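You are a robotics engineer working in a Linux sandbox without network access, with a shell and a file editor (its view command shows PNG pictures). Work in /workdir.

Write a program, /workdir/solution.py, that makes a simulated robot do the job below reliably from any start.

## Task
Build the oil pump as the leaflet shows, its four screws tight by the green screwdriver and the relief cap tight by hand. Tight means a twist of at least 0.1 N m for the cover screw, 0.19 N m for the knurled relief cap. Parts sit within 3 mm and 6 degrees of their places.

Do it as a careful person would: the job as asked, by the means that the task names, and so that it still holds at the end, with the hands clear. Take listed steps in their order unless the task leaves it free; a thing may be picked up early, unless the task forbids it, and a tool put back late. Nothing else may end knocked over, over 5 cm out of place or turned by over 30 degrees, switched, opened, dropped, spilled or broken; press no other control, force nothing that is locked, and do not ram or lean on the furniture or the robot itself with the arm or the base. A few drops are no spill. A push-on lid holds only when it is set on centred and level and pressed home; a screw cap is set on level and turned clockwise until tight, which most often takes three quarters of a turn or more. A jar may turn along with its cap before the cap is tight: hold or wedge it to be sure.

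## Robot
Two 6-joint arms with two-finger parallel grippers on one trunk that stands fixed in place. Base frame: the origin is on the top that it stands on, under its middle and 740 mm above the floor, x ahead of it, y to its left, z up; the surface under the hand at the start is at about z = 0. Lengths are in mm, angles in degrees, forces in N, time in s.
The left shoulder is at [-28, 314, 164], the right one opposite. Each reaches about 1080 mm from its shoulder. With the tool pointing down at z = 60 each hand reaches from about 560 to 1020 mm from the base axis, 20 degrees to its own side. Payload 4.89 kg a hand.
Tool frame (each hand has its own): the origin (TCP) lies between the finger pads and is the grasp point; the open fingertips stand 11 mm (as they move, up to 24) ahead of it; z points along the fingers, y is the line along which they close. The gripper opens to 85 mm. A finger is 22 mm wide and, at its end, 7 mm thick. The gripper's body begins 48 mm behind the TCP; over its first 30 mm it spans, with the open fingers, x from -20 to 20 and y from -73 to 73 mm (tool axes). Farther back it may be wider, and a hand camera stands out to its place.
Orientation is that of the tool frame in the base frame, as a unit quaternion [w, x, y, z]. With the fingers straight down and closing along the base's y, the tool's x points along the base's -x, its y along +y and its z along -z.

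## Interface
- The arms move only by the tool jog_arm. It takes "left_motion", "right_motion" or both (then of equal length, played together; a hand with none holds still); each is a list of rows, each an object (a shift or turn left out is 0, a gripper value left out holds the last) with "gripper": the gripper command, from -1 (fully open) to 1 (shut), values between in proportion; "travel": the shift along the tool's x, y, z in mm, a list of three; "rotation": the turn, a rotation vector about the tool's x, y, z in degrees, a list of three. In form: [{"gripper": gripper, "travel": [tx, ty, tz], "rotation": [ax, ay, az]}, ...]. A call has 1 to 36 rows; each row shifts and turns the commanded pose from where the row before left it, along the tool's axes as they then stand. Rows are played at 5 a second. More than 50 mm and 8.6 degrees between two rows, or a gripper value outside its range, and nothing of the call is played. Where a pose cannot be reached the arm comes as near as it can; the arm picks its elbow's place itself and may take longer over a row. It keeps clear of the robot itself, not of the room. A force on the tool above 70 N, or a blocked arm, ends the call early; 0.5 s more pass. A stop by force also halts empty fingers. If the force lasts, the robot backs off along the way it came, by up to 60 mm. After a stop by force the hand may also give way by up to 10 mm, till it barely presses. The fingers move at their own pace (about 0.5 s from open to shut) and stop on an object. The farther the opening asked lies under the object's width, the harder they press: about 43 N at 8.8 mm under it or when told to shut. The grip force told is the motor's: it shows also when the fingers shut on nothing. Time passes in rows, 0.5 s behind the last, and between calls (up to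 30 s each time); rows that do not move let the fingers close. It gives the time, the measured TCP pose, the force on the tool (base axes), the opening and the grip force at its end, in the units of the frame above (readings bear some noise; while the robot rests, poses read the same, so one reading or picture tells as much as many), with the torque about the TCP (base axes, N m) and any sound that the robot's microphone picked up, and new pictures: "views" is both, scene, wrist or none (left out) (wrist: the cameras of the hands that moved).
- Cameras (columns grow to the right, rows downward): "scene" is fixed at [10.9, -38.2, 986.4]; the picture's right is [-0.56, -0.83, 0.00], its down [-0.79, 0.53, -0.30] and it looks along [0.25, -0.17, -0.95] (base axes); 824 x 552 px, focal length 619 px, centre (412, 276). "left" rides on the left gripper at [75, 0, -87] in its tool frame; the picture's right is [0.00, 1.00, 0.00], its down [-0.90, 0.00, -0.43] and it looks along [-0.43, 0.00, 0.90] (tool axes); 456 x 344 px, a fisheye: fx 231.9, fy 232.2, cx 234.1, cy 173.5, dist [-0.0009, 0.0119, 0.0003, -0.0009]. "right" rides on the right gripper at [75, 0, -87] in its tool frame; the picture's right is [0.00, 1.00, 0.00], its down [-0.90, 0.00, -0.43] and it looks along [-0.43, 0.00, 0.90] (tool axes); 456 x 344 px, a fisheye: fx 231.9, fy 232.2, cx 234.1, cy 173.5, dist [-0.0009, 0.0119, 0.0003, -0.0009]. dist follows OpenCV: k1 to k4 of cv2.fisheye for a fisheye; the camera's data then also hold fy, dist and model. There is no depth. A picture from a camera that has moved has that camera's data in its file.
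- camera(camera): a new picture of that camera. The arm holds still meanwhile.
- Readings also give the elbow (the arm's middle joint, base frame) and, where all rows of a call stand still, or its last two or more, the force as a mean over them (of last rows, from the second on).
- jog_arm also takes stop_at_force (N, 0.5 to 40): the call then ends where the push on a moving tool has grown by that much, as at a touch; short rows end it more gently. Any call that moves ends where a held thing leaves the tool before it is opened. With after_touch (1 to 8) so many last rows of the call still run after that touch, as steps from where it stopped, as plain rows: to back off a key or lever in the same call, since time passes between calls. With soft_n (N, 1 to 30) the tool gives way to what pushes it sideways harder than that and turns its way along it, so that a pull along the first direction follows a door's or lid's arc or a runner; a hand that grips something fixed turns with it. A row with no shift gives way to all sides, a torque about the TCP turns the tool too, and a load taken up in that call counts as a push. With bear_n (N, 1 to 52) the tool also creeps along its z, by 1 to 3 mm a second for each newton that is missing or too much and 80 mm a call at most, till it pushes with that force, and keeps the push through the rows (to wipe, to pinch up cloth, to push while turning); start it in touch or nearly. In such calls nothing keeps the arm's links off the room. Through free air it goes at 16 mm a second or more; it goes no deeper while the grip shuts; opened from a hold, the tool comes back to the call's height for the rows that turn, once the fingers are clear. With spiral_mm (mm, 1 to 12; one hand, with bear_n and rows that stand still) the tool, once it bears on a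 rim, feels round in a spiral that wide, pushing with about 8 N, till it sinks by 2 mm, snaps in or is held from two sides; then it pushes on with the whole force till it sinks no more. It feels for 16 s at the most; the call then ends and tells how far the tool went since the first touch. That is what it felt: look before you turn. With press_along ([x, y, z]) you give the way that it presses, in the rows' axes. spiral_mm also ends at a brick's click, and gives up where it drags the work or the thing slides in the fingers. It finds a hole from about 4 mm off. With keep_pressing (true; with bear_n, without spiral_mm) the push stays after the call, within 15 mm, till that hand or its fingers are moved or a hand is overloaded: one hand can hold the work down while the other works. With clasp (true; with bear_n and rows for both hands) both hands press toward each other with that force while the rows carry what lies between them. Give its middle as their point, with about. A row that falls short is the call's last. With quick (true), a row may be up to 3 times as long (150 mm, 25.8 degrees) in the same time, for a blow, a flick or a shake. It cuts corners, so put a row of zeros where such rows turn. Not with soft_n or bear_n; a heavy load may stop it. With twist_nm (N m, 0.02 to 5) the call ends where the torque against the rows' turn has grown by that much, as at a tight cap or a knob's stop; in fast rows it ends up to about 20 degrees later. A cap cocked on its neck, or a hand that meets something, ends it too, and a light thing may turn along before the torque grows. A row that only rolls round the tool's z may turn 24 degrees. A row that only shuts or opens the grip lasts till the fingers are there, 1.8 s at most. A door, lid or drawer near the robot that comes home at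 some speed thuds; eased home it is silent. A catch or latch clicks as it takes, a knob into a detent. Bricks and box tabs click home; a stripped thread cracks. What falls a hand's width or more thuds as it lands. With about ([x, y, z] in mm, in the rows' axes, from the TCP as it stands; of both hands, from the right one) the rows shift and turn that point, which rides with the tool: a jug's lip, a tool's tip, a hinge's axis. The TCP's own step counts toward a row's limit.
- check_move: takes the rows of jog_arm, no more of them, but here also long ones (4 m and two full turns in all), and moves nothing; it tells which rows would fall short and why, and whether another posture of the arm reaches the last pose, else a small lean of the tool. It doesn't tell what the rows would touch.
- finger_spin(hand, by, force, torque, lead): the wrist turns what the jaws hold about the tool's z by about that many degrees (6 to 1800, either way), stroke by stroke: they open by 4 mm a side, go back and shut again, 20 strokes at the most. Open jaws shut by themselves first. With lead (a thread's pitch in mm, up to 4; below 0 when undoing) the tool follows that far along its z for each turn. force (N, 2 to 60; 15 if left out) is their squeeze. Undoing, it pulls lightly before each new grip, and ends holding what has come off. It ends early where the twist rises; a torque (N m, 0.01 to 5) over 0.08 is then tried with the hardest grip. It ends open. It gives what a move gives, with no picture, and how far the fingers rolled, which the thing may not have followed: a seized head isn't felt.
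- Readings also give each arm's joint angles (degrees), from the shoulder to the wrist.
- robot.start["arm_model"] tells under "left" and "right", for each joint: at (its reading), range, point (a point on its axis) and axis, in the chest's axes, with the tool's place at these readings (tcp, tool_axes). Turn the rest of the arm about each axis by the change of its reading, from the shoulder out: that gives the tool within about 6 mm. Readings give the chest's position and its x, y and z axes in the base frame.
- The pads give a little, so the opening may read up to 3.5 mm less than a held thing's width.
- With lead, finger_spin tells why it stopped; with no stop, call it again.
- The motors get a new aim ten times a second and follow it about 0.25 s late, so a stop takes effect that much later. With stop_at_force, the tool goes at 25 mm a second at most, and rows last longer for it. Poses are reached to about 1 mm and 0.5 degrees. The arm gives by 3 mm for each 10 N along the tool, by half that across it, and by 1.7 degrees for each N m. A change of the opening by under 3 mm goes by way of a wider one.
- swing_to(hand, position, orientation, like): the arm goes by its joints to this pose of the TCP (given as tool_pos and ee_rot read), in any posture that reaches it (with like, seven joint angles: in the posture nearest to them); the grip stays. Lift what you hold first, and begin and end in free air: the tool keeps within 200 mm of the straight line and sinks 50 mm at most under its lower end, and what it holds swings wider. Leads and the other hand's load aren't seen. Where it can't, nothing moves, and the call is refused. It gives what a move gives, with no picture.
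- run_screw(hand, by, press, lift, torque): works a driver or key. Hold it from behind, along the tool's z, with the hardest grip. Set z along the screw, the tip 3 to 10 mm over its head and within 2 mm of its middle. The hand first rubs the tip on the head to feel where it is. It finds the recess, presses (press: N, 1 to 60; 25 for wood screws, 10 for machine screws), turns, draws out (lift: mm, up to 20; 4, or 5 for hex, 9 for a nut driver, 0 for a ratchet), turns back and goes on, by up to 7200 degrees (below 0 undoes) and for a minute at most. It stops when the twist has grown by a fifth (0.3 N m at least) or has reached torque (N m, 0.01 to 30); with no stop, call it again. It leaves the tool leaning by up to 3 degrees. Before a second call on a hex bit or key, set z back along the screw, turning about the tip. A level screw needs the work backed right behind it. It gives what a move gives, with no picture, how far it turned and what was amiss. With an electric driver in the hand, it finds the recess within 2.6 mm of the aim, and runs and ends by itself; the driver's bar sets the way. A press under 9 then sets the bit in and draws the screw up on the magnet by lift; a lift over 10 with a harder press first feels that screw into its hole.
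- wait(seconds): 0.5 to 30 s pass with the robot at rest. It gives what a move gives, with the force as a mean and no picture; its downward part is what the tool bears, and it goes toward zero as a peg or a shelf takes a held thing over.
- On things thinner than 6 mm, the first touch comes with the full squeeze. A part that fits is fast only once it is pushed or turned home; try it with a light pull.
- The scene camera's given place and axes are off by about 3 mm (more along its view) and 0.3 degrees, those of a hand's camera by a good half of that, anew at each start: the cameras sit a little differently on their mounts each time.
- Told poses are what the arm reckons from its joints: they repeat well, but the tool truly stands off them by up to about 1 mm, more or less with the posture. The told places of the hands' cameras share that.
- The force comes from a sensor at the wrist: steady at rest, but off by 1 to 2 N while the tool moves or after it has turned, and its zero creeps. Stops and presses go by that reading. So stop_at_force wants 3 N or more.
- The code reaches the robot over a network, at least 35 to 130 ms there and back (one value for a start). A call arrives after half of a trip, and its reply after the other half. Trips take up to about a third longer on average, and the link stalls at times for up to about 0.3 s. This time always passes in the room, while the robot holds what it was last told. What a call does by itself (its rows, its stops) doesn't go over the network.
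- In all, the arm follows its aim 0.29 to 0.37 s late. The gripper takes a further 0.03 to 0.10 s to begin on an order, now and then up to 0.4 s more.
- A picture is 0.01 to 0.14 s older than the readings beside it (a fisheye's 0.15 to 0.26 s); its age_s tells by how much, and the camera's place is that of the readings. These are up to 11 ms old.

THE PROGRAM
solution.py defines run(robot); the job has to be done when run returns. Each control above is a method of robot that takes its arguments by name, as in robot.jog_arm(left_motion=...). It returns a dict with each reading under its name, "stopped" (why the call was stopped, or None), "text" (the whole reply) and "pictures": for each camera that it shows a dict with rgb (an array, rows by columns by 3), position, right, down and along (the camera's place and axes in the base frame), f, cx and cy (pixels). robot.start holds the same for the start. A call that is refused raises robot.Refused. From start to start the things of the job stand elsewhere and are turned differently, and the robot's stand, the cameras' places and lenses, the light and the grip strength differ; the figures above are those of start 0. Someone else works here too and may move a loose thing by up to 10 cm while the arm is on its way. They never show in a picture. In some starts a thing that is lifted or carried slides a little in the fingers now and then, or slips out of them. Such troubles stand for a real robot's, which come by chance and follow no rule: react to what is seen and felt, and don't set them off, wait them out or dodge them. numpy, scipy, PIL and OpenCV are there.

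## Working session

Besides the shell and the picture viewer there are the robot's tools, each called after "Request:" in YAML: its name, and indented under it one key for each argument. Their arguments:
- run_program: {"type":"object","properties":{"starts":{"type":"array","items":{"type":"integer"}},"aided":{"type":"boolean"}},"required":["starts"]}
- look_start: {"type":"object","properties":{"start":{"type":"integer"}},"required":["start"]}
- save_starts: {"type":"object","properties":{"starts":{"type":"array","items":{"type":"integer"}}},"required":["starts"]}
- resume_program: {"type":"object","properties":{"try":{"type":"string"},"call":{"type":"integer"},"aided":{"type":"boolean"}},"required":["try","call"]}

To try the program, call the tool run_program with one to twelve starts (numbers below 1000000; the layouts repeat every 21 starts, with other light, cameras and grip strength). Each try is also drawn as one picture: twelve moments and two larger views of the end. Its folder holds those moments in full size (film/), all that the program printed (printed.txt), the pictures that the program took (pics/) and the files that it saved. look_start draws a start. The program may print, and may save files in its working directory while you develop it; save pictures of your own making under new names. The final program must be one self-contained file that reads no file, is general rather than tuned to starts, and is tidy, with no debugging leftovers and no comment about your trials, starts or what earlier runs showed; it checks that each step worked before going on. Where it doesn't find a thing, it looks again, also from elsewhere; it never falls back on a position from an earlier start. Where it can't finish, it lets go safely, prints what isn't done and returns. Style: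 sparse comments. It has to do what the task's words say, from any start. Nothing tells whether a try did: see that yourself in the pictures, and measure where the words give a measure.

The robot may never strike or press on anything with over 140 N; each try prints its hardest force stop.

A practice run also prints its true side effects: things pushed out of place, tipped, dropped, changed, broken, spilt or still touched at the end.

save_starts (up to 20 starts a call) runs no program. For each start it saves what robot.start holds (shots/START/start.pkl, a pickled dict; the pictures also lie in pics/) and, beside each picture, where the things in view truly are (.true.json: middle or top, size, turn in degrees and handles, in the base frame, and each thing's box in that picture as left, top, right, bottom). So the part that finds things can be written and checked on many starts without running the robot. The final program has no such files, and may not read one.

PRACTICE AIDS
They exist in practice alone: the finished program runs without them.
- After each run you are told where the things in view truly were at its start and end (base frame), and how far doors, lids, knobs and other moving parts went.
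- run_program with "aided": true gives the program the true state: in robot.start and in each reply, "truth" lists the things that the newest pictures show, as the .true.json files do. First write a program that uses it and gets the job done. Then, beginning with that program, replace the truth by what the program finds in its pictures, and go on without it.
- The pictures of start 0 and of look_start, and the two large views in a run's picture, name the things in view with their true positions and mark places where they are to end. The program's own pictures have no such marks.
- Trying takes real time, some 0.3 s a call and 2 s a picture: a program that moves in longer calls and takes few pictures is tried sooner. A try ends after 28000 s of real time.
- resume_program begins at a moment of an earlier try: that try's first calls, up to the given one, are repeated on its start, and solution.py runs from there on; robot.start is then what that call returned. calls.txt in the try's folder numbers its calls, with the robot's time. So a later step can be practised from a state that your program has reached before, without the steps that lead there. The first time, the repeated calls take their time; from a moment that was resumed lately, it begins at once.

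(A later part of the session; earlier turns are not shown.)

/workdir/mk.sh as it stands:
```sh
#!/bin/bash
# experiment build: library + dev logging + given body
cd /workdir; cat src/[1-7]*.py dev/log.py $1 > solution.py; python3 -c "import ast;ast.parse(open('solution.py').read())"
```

```bash
cd /workdir; cat src/70_driver.py src/75_run.py; cat dev/log.py dev/dry.py
```

```text
# ---------------------------------------------------------------- the screwdriver

def side_grip(from_tip, width, depth):
    return pose((depth - fingertip(width), 0, from_tip), np.column_stack([Z, -Y, X]))


# The right hand lifts the driver by its handle; the left holds it by the collar while the right changes its grip.
HANDLE_GRIP = side_grip(170, 33, 10)
COLLAR_GRIP = turn(Z, 90) @ side_grip(114, 25, 8) @ turn(Z, 180)
REAR_GRIP = shift(z=166 + fingertip(33)) @ DOWN @ turn(Z, 180)
GAUGE_POSE = COLLAR_GRIP @ shift(x=35, z=-55)
BACK_OFF = shift(z=-85)
MEETINGS = [shift(x, y, z) @ turn(Z, 186) for z in (190, 230) for x in (280, 250, 310) for y in (-300, -260)]
HEAD_LOOSE, HEAD_TIGHT = 67.5, 62.0


def held_from_behind(rig):
    return rig.load["right"] and abs(rig.load["right"][1][2, 2]) > 0.7


def fetch_driver(rig):
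    driver = max(known(rig, "driver"), key=lambda t: t.quality)
    rolls = np.array([turn(Z, a) for a in (0, 8, -8, 16, -16)])
    picks = driver.T @ rolls @ HANDLE_GRIP
    for opening in (50, 43):
        spare = access(rig, "right", picks, 33, opening, driver, rise=CRUISE + 6)
        if spare.max() > 0.8:
            cost = np.where(spare > 0.8, 3 / (1 + np.abs(spare)) + mistrust(rig, "right", picks) + 0.2 * np.arange(5), 99)
            try:
                return take(rig, Move(0, driver, "right", 33, opening, HANDLE_GRIP, rolls[cost.argmin()], None))
            finally:
                if rig.load["right"] and rig.driver_home is None:
                    rig.driver_home = driver.T
    detour = plan_clearing(rig, driver)
    if detour:
        take(rig, detour)
        set_down(rig, detour.hand, detour.goal)
    raise Setback("the driver cannot be reached")


def go_to_meeting(rig):
    meetings, balls = np.array(MEETINGS), gripper_balls(60)
    poses = {"right": [HANDLE_GRIP, HANDLE_GRIP @ BACK_OFF, REAR_GRIP, REAR_GRIP @ BACK_OFF],
             "left": [COLLAR_GRIP, COLLAR_GRIP @ BACK_OFF, GAUGE_POSE]}
    spare = np.minimum(*(spare_room(rig, h, [(meetings @ G, balls, ()) for G in poses[h]]) for h in HANDS))
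    rig.go("right", meetings[np.minimum(spare, 15).argmax()] @ inv(rig.load["right"][1]))


def sight_driver(rig, hand):
    """Corrects the driver's pose in the other hand by a picture from this one."""
    holder = OTHER[hand]
    view, driver = unmasked(snap(rig, hand)), carried(rig, holder)
    if not holding(rig, holder):
        raise Setback("the driver has slipped out")
    others = [fingers(rig, side) for side in HANDS]
    pivot = rig.tool(holder) @ shift(z=fingertip(rig.gap(holder)) - 10)
    steps = list(itertools.product(range(-8, 9, 2), range(-8, 9, 2), np.arange(-9, 9.1, 1.5)))
    moves = np.array([pivot @ shift(x, 0, z) @ turn(Y, a) @ inv(pivot) for x, z, a in steps])
    driver.T = moves[np.argmax(support(driver, view, moves, others) - 0.003 * norm(np.array(steps)))] @ driver.T
    fit_edges(driver, [view], [2, 0.01, 2, 0.01, 2, 0.01], others, pivot)
    rig.load[holder] = driver, inv(rig.tool(holder)) @ driver.T


def hand_over(rig, hand, grip, width):
    """The hand takes the driver from the other one, which holds still."""
    giver = OTHER[hand]
    driver = carried(rig, giver)
    rig.set_opening(hand, width + 27)
    if not rig.travel(hand, joints(hand, driver.T @ grip @ BACK_OFF)[0], 400):
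        raise Setback("no free way to the driver")
    if grip is not REAR_GRIP:
        sight_driver(rig, hand)
    try:
        rig.glide(hand, driver.T @ grip @ shift(z=-55), 10)
        if sink(rig, hand, driver.T @ grip, 4):
            raise Setback("the fingers met the driver")
        grasp(rig, hand, driver, grip, width)
    except Setback:
        giver = hand
        raise
    finally:
        rig.load[giver] = None
        rig.set_opening(giver, 60)
        rig.line(giver, rig.aim[giver] @ BACK_OFF, 15)


def gauge_tip(rig):
    """Measures how the driver sits in the right hand, turning it in front of the left camera."""
    driver, held = carried(rig, "right"), rig.load["right"][1]
    rig.glide("left", driver.T @ GAUGE_POSE)
    rig.set_opening("left", 85)
    start, shots = rig.aim["right"] @ turn(Z, -rig.q("right")[5]), []
    for roll in (-135, -45, 45, 135):
        rig.glide("right", start @ turn(Z, roll))
        shots.append((unmasked(snap(rig, "left")), rig.tool("right")))
    shaft = Thing("driver", pose(), SHAPES["driver"][:3])
    for width in (5, 4, 3, 2, 2, 2):
        fits = []
        for view, tool in shots:
            shaft.T = tool @ held
            fit_edges(shaft, [view], [3, 3, 3, 2, 2, 0.01], frame=shaft.T, widths=(width, width, 2, 1.5, 1.2, 1))
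            off = inv(held) @ inv(tool) @ shaft.T
            fits.append([*off[:3, 3], *rotvec(off)])
        held = held @ nudge(np.mean(fits, 0) * [1.5, 1.5, 1, 1.5, 1.5, 0])
    rig.load["right"] = driver, held


def wield_driver(rig):
    """Gets the driver into the right hand, held from behind."""
    if held_from_behind(rig):
        return
    if not any(rig.load.values()):
        fetch_driver(rig)
    if rig.load["right"]:
        go_to_meeting(rig)
        hand_over(rig, "left", COLLAR_GRIP, 25)
        sight_driver(rig, "right")
    hand_over(rig, "right", REAR_GRIP, 33)
    gauge_tip(rig)
    rig.park("left")


def return_driver(rig):
    if held_from_behind(rig):
        go_to_meeting(rig)
        hand_over(rig, "left", COLLAR_GRIP, 25)
    if rig.load["left"]:
        hand_over(rig, "right", HANDLE_GRIP, 33)
        rig.park("left")
    if not rig.load["right"]:
        fetch_driver(rig)
    driver = rig.load["right"][0]
    set_down(rig, "right", rig.driver_home)
    recover(rig, driver, driver.middle, (60, 130))
    driver = known(rig, "driver")[0]
    home = Thing("driver", rig.driver_home)
    return norm(driver.middle - home.middle) < 30 and angle(driver.axis, home.axis) < 18


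def screwing_pose(rig, tip):
    """The most upright tool pose that puts the driver's tip there and leaves the wrist room to turn."""
    held, balls = rig.load["right"][1], gripper_balls(33)
    tip_in_tool = pose(-held[:3, 3])
    for lean in (0, 1.5, 3, 4.5):
        leans = [turn(Z, a) @ turn(Y, lean) @ turn(Z, -a) for a in range(0, 360, 45 if lean else 360)]
        tools = np.array([pose(tip) @ L @ turn(Z, yaw) @ DOWN @ tip_in_tool for L in leans for yaw in range(0, 360, 15)])
        checks = [(shift(z=z) @ tools @ turn(Z, a), balls, ()) for z, a in ((0, 0), (35, 0), (0, 60), (0, 120))]
        spare = np.minimum(spare_room(rig, "right", checks), 6)
        if spare.max() > 1:
            return tools[np.argmax(np.where(spare > 1, spare - np.abs(joints("right", tools)[:, 5] + 10) / 30, -99))]
    raise Setback("the screw cannot be reached with the driver")


def tighten_screw(rig, x, y, attempt):
    wield_driver(rig)
    head = np.array([x, y, HEAD_LOOSE])
    T = screwing_pose(rig, carry(rig.station, head))
    view = hover(rig, "right", T @ rig.load["right"][1])
    aside = carry(turn(Z, 120 * attempt), 1.2 * X) * (attempt > 0)
    T = pose(carry(sight_station(rig, view), head) - carry(rig.station, head) + aside) @ T
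    if not sink(rig, "right", shift(z=12) @ T, 4):
        sink(rig, "right", shift(z=-12) @ T, 1.2, 4)
    touch = rig.tool("right")[2, 3]
    rig.line("right", shift(z=touch - T[2, 3] + 7) @ T, 3)
    turned = 0
    for _ in range(7):
        reply = rig.work("right", rig.robot.run_screw(hand="right", by=3600, press=10, lift=4, torque=0.25))
        turned += told(reply, "turned")
        if reply["stopped"]:
            break
    sunk = touch - rig.tool("right")[2, 3]
    withdraw(rig, "right")
    if "twist" not in (reply["stopped"] or ""):
        raise Setback("the screw is not tight: " + (reply["stopped"] or "it turns on and on"))
    return True


# ---------------------------------------------------------------- the job

def find_station(rig):
    pictures = rig.robot.start["pictures"]
    views = [View(rig, pictures[name], name if name in HANDS else None) for name in pictures]
    rig.station, plain = guess_station(views)
    for hand in HANDS * 2:
        if plain < 1500:
            rig.glide(hand, shift(z=60) @ rig.aim[hand] @ turn(Z, -40))
            views.append(snap(rig, hand))
            rig.station, plain = guess_station(views)
    rig.things[2:] = [Thing(kind, rig.station) for kind in ("base", "gear rack", "pin rack", "neighbour")]
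    rig.things += [Thing("leaflet", rig.station @ shift(*at) @ LEAN) for at in ((185, -25), (227.5, 525))]
    rough = rig.station
    calibrate(rig, [view for hand in HANDS for view in look_round(rig, carry(rough, [0, 0, 28]), 200, 4, hands=[hand])])
    for thing in rig.things[2:]:
        thing.T = rig.station @ inv(rough) @ thing.T
    survey(rig)
    return True


def steps():
    """The job as (name, action) pairs; an action takes the rig and the attempt's number, and tells if it is done."""
    def fitting(seats):
        return [(f"fit the {s.kind} at ({s.x}, {s.y})", lambda rig, _, s=s: install(rig, s)) for s in seats]

    screws = [(f"tighten the screw at {xy}", lambda rig, n, xy=xy: tighten_screw(rig, *xy, n)) for xy in SCREW_SEATS]
    return ([("find the pump base and the parts", lambda rig, _: find_station(rig))] + fitting(PUMP) + screws
            + [("put the screwdriver back", lambda rig, _: return_driver(rig))] + fitting(VALVE)
            + [("tighten the cap", lambda rig, _: tighten_cap(rig))])


def persist(rig, action, tries=10):
    """Repeats an action until it is done, tidying up after each setback."""
    upset = False
    for attempt in range(tries):
        try:
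            if upset:
                tidy_up(rig)
                upset = False
            if action(rig, attempt):
                return True
        except (Setback, rig.robot.Refused) as trouble:
            print("setback:", trouble)
            upset = True
    return False


def stand_down(rig, _):
    tidy_up(rig)
    if any(rig.load.values()):
        return_driver(rig)
    for hand in HANDS:
        rig.park(hand)
    return True


def run(robot):
    rig, todo = Rig(robot), steps()
    while todo and persist(rig, todo[0][1]):
        todo.pop(0)
    persist(rig, stand_down, 3)
    print("not done: " + "; ".join(name for name, _ in todo) if todo else "the pump is built")


import pickle,time,sys,traceback,zlib
np.set_printoptions(precision=1,suppress=True,linewidth=220)
NAMES={'dowel pin':'dowel','gear housing':'housing','long-shafted drive gear':'drive','black idler gear':'idler','pump cover':'cover','bronze bush':'bush','relief piston':'piston','relief spring':'spring','cover screw':'screw','knurled relief cap':'cap','green cross screwdriver':'driver'}
LOG=[];T00=time.time();RIG=[]
def state(rig):
    return dict(now={k:v for k,v in rig.now.items() if k not in('pictures','truth')},station=rig.station,mount=dict(rig.mount),opening=dict(rig.opening),aim=dict(rig.aim),
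      things=[(t.kind,t.T.copy(),t.built,getattr(t,'quality',0)) for t in rig.things],home=rig.driver_home,call=NC[0],
      load={h:l and (rig.things.index(l[0]) if l[0] in rig.things else -1,l[1].copy()) for h,l in rig.load.items()})
def snap(rig,hand):
    rig.read(rig.robot.wait(seconds=0.5)); o=rig.robot.camera(camera=hand); p=o['pictures'][hand]; rig.truth=o.get('truth')
    tag=sys._getframe(1).f_code.co_name
    if tag=='look': tag='/'.join(f.name for f in traceback.extract_stack()[-6:-3] if not f.name.startswith(('<','w')))
    with open('log.pkl','ab') as f: pickle.dump(dict(pic=p,hand=hand,truth=rig.truth,tag=tag,**state(rig)),f)
    LOG.append(tag)
    return View(rig,p,hand)
def true_of(rig,kind,near):
    c=[t for t in (getattr(rig,'truth',None) or []) if NAMES.get(t['name'])==kind]
    if not c: return 'unseen'
    t=min(c,key=lambda t:norm(t['centre']-near)); return 'true-belief %s tilt %s'%(t['centre']-near,t['tilt'])
def note(rig,*a):
    with open('trace.txt','a') as f: print('[%d p%d c%d]'%(rig.now['time'],len(LOG),NC[0]),*a,file=f)
_print=print
def print(*a,**k):
    if RIG and not k: note(RIG[0],'!!',*a); a=('[%d]'%RIG[0].now['time'],)+tuple(str(x)[:110] for x in a)
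    _print(*a,**k)
NC=[0]
def traced(name,after=None,before=None):
    f=globals()[name]
    def w(*a,**k):
        if before: before(*a,**k)
        r=f(*a,**k)
        if after: after(r,*a,**k)
        return r
    globals()[name]=w
def count_calls(robot):
    for n in('jog_arm','camera','wait','run_screw','finger_spin','swing_to','check_move'):
        def mk(f):
            def g(*a,**k): NC[0]+=1; return f(*a,**k)
            return g
        setattr(robot,n,mk(getattr(robot,n)))
_init=Rig.__init__
def _i(self,robot):
    if hasattr(robot,'jog_arm'): count_calls(robot)
    _init(self,robot); RIG[:]=[self]
Rig.__init__=_i
def extra(rig):
    out=[l for l in rig.now['text'].split('\n') if not l.startswith(('left','right','chest','time','stops so','head pan'))]
    return '; '.join(re.sub(r'stopped in row (\d+) \(\w+ hand\)',r'row \1',l).split('; the commanded')[0].replace('the force on the tool changed by as much as was asked','touch') for l in out)
def rel(rig,p): return carry(inv(rig.station),p)
def load_at(rig,h): return rel(rig,(rig.tool(h)@rig.load[h][1])[:3,3]) if rig.load[h] else 'tool %s'%rel(rig,rig.tool(h)[:3,3])
def held6(rig,h,g):
    o=g@rig.load[h][1]; return o[:3,3],rotvec(o)
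def held_off(rig,h):
    if not rig.load[h]: return ''
    return min((held6(rig,h,g) for g in(HANDLE_GRIP,COLLAR_GRIP,REAR_GRIP)),key=lambda o:norm(o[0]))
traced('take',before=lambda rig,m:note(rig,'TAKE',m.part.kind,rel(rig,m.part.middle),'tilt %d'%angle(m.part.axis,Z),m.hand,'cost %.1f w%d/%d pitch %d'%(m.cost,m.width,m.opening,angle(m.grip[:3,2],-Z)),'to',m.goal is not None and rel(rig,m.goal[:3,3]),m.goal is not None and int(angle(m.goal[:3,2],Z))))
traced('still_there',lambda r,rig,v,p:note(rig,'  there',r,true_of(rig,p.kind,p.middle)))
traced('grasp',lambda r,rig,h,p,g,w:note(rig,'  gap',rig.gap(h),'off',(rig.load[h][1]@g)[:3,3]))
traced('hover',lambda r,rig,h,g:note(rig,'  hover',rig.load[h][0].kind,'gap',rig.gap(h),true_of(rig,rig.load[h][0].kind,rig.load[h][0].middle)))
traced('sight_station',lambda r,rig,v:note(rig,'  station',(inv(rig.station)@r)[:3,3]))
traced('sink',lambda r,rig,h,T,*a,**k:(r or rig.load[h] and a[0]<1.3) and note(rig,'  sink',load_at(rig,h),extra(rig)))
traced('bear',lambda r,rig,h,*a,**k:note(rig,'  bear',a,k,load_at(rig,h),extra(rig)))
traced('stands_proud',lambda r,rig,p,*a:note(rig,'  proud',p.kind,'%.1f'%r))
traced('install',lambda r,rig,s:r and note(rig,'DONE',s.kind))
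traced('search',lambda r,rig,p,reach:note(rig,'searched',rel(rig,p),reach,[(t.kind,rel(rig,t.middle).round().tolist(),int(angle(t.axis,Z)),round(float(t.quality),2)) for t in loose(rig) if t.found==rig.now['time']]))
traced('survey',lambda r,rig:note(rig,'survey',rig.station[:3,3],'extra',dict(collections.Counter(t.kind for t in rig.things if t.kind in COUNTS)-collections.Counter(COUNTS)),'missing',dict(collections.Counter(COUNTS)-collections.Counter(t.kind for t in rig.things)),'real %d'%(time.time()-T00)))
traced('sight_driver',lambda r,rig,h:note(rig,'  sighted by',h,held_off(rig,OTHER[h]),true_of(rig,'driver',rig.load[OTHER[h]][0].middle)))
traced('hand_over',lambda r,rig,h,*a:note(rig,'HANDED to',h,held_off(rig,h),rig.gap(h)))
traced('gauge_tip',lambda r,rig:note(rig,'GAUGED',held_off(rig,'right')))
traced('screwing_pose',lambda r,rig,tip:note(rig,'SCREW',rel(rig,tip),'lean %.1f'%angle(r[:3,2],-Z),joints('right',r)[0]))
traced('return_driver',lambda r,rig:note(rig,'RETURNED',r))
traced('tighten_cap',lambda r,rig:note(rig,'CAP',r))
_work=Rig.work
def _w(self,h,reply):
    _work(self,h,reply); note(self,'  work',load_at(self,h),'lean %.1f q6 %d gap %.1f'%(angle(self.tool(h)[:3,2],-Z),self.q(h)[5],self.gap(h)),extra(self)); return reply
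Rig.work=_w
_follow=Rig.follow
def _f(self,h,path):
    ok=_follow(self,h,path)
    if not ok: note(self,'BALKED',h,extra(self),self.q(h),np.round(path[-1]),self.q(OTHER[h]))
    return ok
Rig.follow=_f
_run=run
def run(robot):
    try: _run(robot)
    except Exception: _print(traceback.format_exc()[-900:])
    note(RIG[0],'END real %d'%(time.time()-T00))
"""kinematic dry run: no vision, no contact"""
import sys,os;sys.path.insert(0,'/workdir/dev')
from t_plan import *
import t_plan
class Dry:
    class Refused(Exception): pass
    def __init__(s,start):
        s.start=start;s.now={k:v for k,v in start.items() if k not in('pictures','truth')};s.now['stopped']=None;s.now['text']='';s.width={h:0 for h in HANDS}
        r=Rig(s);s.T={h:r.tool(h) for h in HANDS};s.calls=0
    def reply(s,dt=0.5):
        s.now=dict(s.now);s.now['time']+=dt;s.calls+=1;return s.now
    def jog_arm(s,left_motion=None,right_motion=None,**k):
        h,rows=('left',left_motion) if left_motion else('right',right_motion)
        s.now=dict(s.now);s.now['stopped']=None
        for row in rows:
            T=s.T[h]@pose(row['travel'])@turn(row['rotation']);q=joints(h,T)[0]
            if not np.isfinite(q).all(): print('UNREACHABLE',h,T[:3,3],s.now[h+'_joint angles']);break
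            s.T[h]=T;s.now[h+'_joint angles']=list(np.insert(q,2,0))
        x,y,z,w=Rotation.from_matrix(s.T[h][:3,:3]).as_quat();s.now[h+'_ee_rot']=[w,x,y,z];s.now[h+'_tool_pos']=list(s.T[h][:3,3])
        s.now[h+'_finger_gap']=max((1-rows[-1]['gripper'])*42.5,s.width[h] if rows[-1]['gripper']>.99 else 0)
        return s.reply(.5+.2*len(rows))
    def run_screw(s,**k): return dict(s.reply(),stopped='the twist has grown',text='turned: 1900')
    def finger_spin(s,**k): return dict(s.reply(),stopped='the twist has grown',text='fingers rolled: 1000')
G=g
def dry(n,edit=None,which=lambda name:True):
    r0=scene(n);rob=Dry(r0.robot.start);r=Rig(rob);r.station=r0.station;r.things=r0.things
    for t in r.things: t.quality=.7;t.found=0
    if edit: edit(r)
    og=G['grasp']
    def gr(rig,h,p,grip,w): rob.width[h]=w;og(rig,h,p,grip,w)
    ot=G['take'];out=[]
    def tk(rig,m):
        if m.cost>3 : out.append('%s(%d) %s c%.1f w%d p%d->%d'%(m.part.kind,angle(m.part.axis,Z),m.hand[0],m.cost,m.width,angle(m.grip[:3,2],-Z),angle(m.goal[:3,2],Z)))
        ot(rig,m)
    osp=G['stands_proud'];osc=G['screwing_pose']
    def sp(rig,part,*a):
        v=osp(rig,part,*a)
        if v==0: out.append('nofeel '+part.kind)
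        return 0
    def sc(rig,tip):
        T=osc(rig,tip)
        if angle(T[:3,2],-Z)>.5: out.append('lean %.1f'%angle(T[:3,2],-Z))
        return T
    def rec(rig,part,*a): pass
    patch=dict(grasp=gr,take=tk,stands_proud=sp,screwing_pose=sc,snap=lambda rig,h:None,still_there=lambda *a:True,fit_edges=lambda *a,**k:None,unmasked=lambda v:v,support=lambda t,v,m,o:np.zeros(len(m)),recover=rec,survey=lambda rig:None)
    old={k:G[k] for k in patch};G.update(patch);t0=time.time()
    try:
        for name,act in steps()[1:]:
            if not which(name): continue
            if name.startswith('fit') and not any(t.kind==name.split()[2] for t in loose(r)):
                s=act.__defaults__[0];t=Thing(s.kind,r.station@shift(s.x,s.y,s.z));t.built=True;r.things.append(t);continue
            if not persist(r,act,4): out.append('FAILED '+name)
        persist(r,stand_down,2)
    finally: G.update(old)
    print(n,'cpu %d sim %d calls %d'%(time.time()-t0,r.now['time'],rob.calls),out,flush=True)
    return r
if __name__=='__main__':
    for n in map(int,sys.argv[1:]): dry(n)
```

```bash
cd /workdir; export OMP_NUM_THREADS=1; (timeout 500 python3 dev/dry.py 0 > /tmp/dry0.txt 2>&1 &) ; timeout 500 python3 dev/dry.py 18; sleep 5; cat /tmp/dry0.txt
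```

```text
UNREACHABLE right [  -5.4 -449.3  291.1] [np.float64(-159.8628694557685), np.float64(-27.34502435259668), np.float64(0.0), np.float64(124.35238888686737), np.float64(43.93954357218517), np.float64(117.86842588003083), np.float64(26.81442806679857)]
18 cpu 36 sim 850 calls 471 ['bush(0) r c4.9 w25 p23->0', 'screw(0) r c3.3 w11 p11->0', 'screw(0) r c3.5 w11 p11->0', 'screw(0) r c3.5 w11 p11->0', 'screw(0) r c3.5 w11 p12->0', 'lean 3.0', 'piston(90) r c14.6 w14 p68->0']
0 cpu 39 sim 765 calls 455 ['drive(76) r c12.5 w12 p77->0', 'screw(0) r c3.8 w11 p12->0', 'piston(90) r c11.2 w14 p59->0']
```

```bash
cd /workdir; ./mk.sh /dev/null; wc -l solution.py
```

```text
2077 solution.py
```

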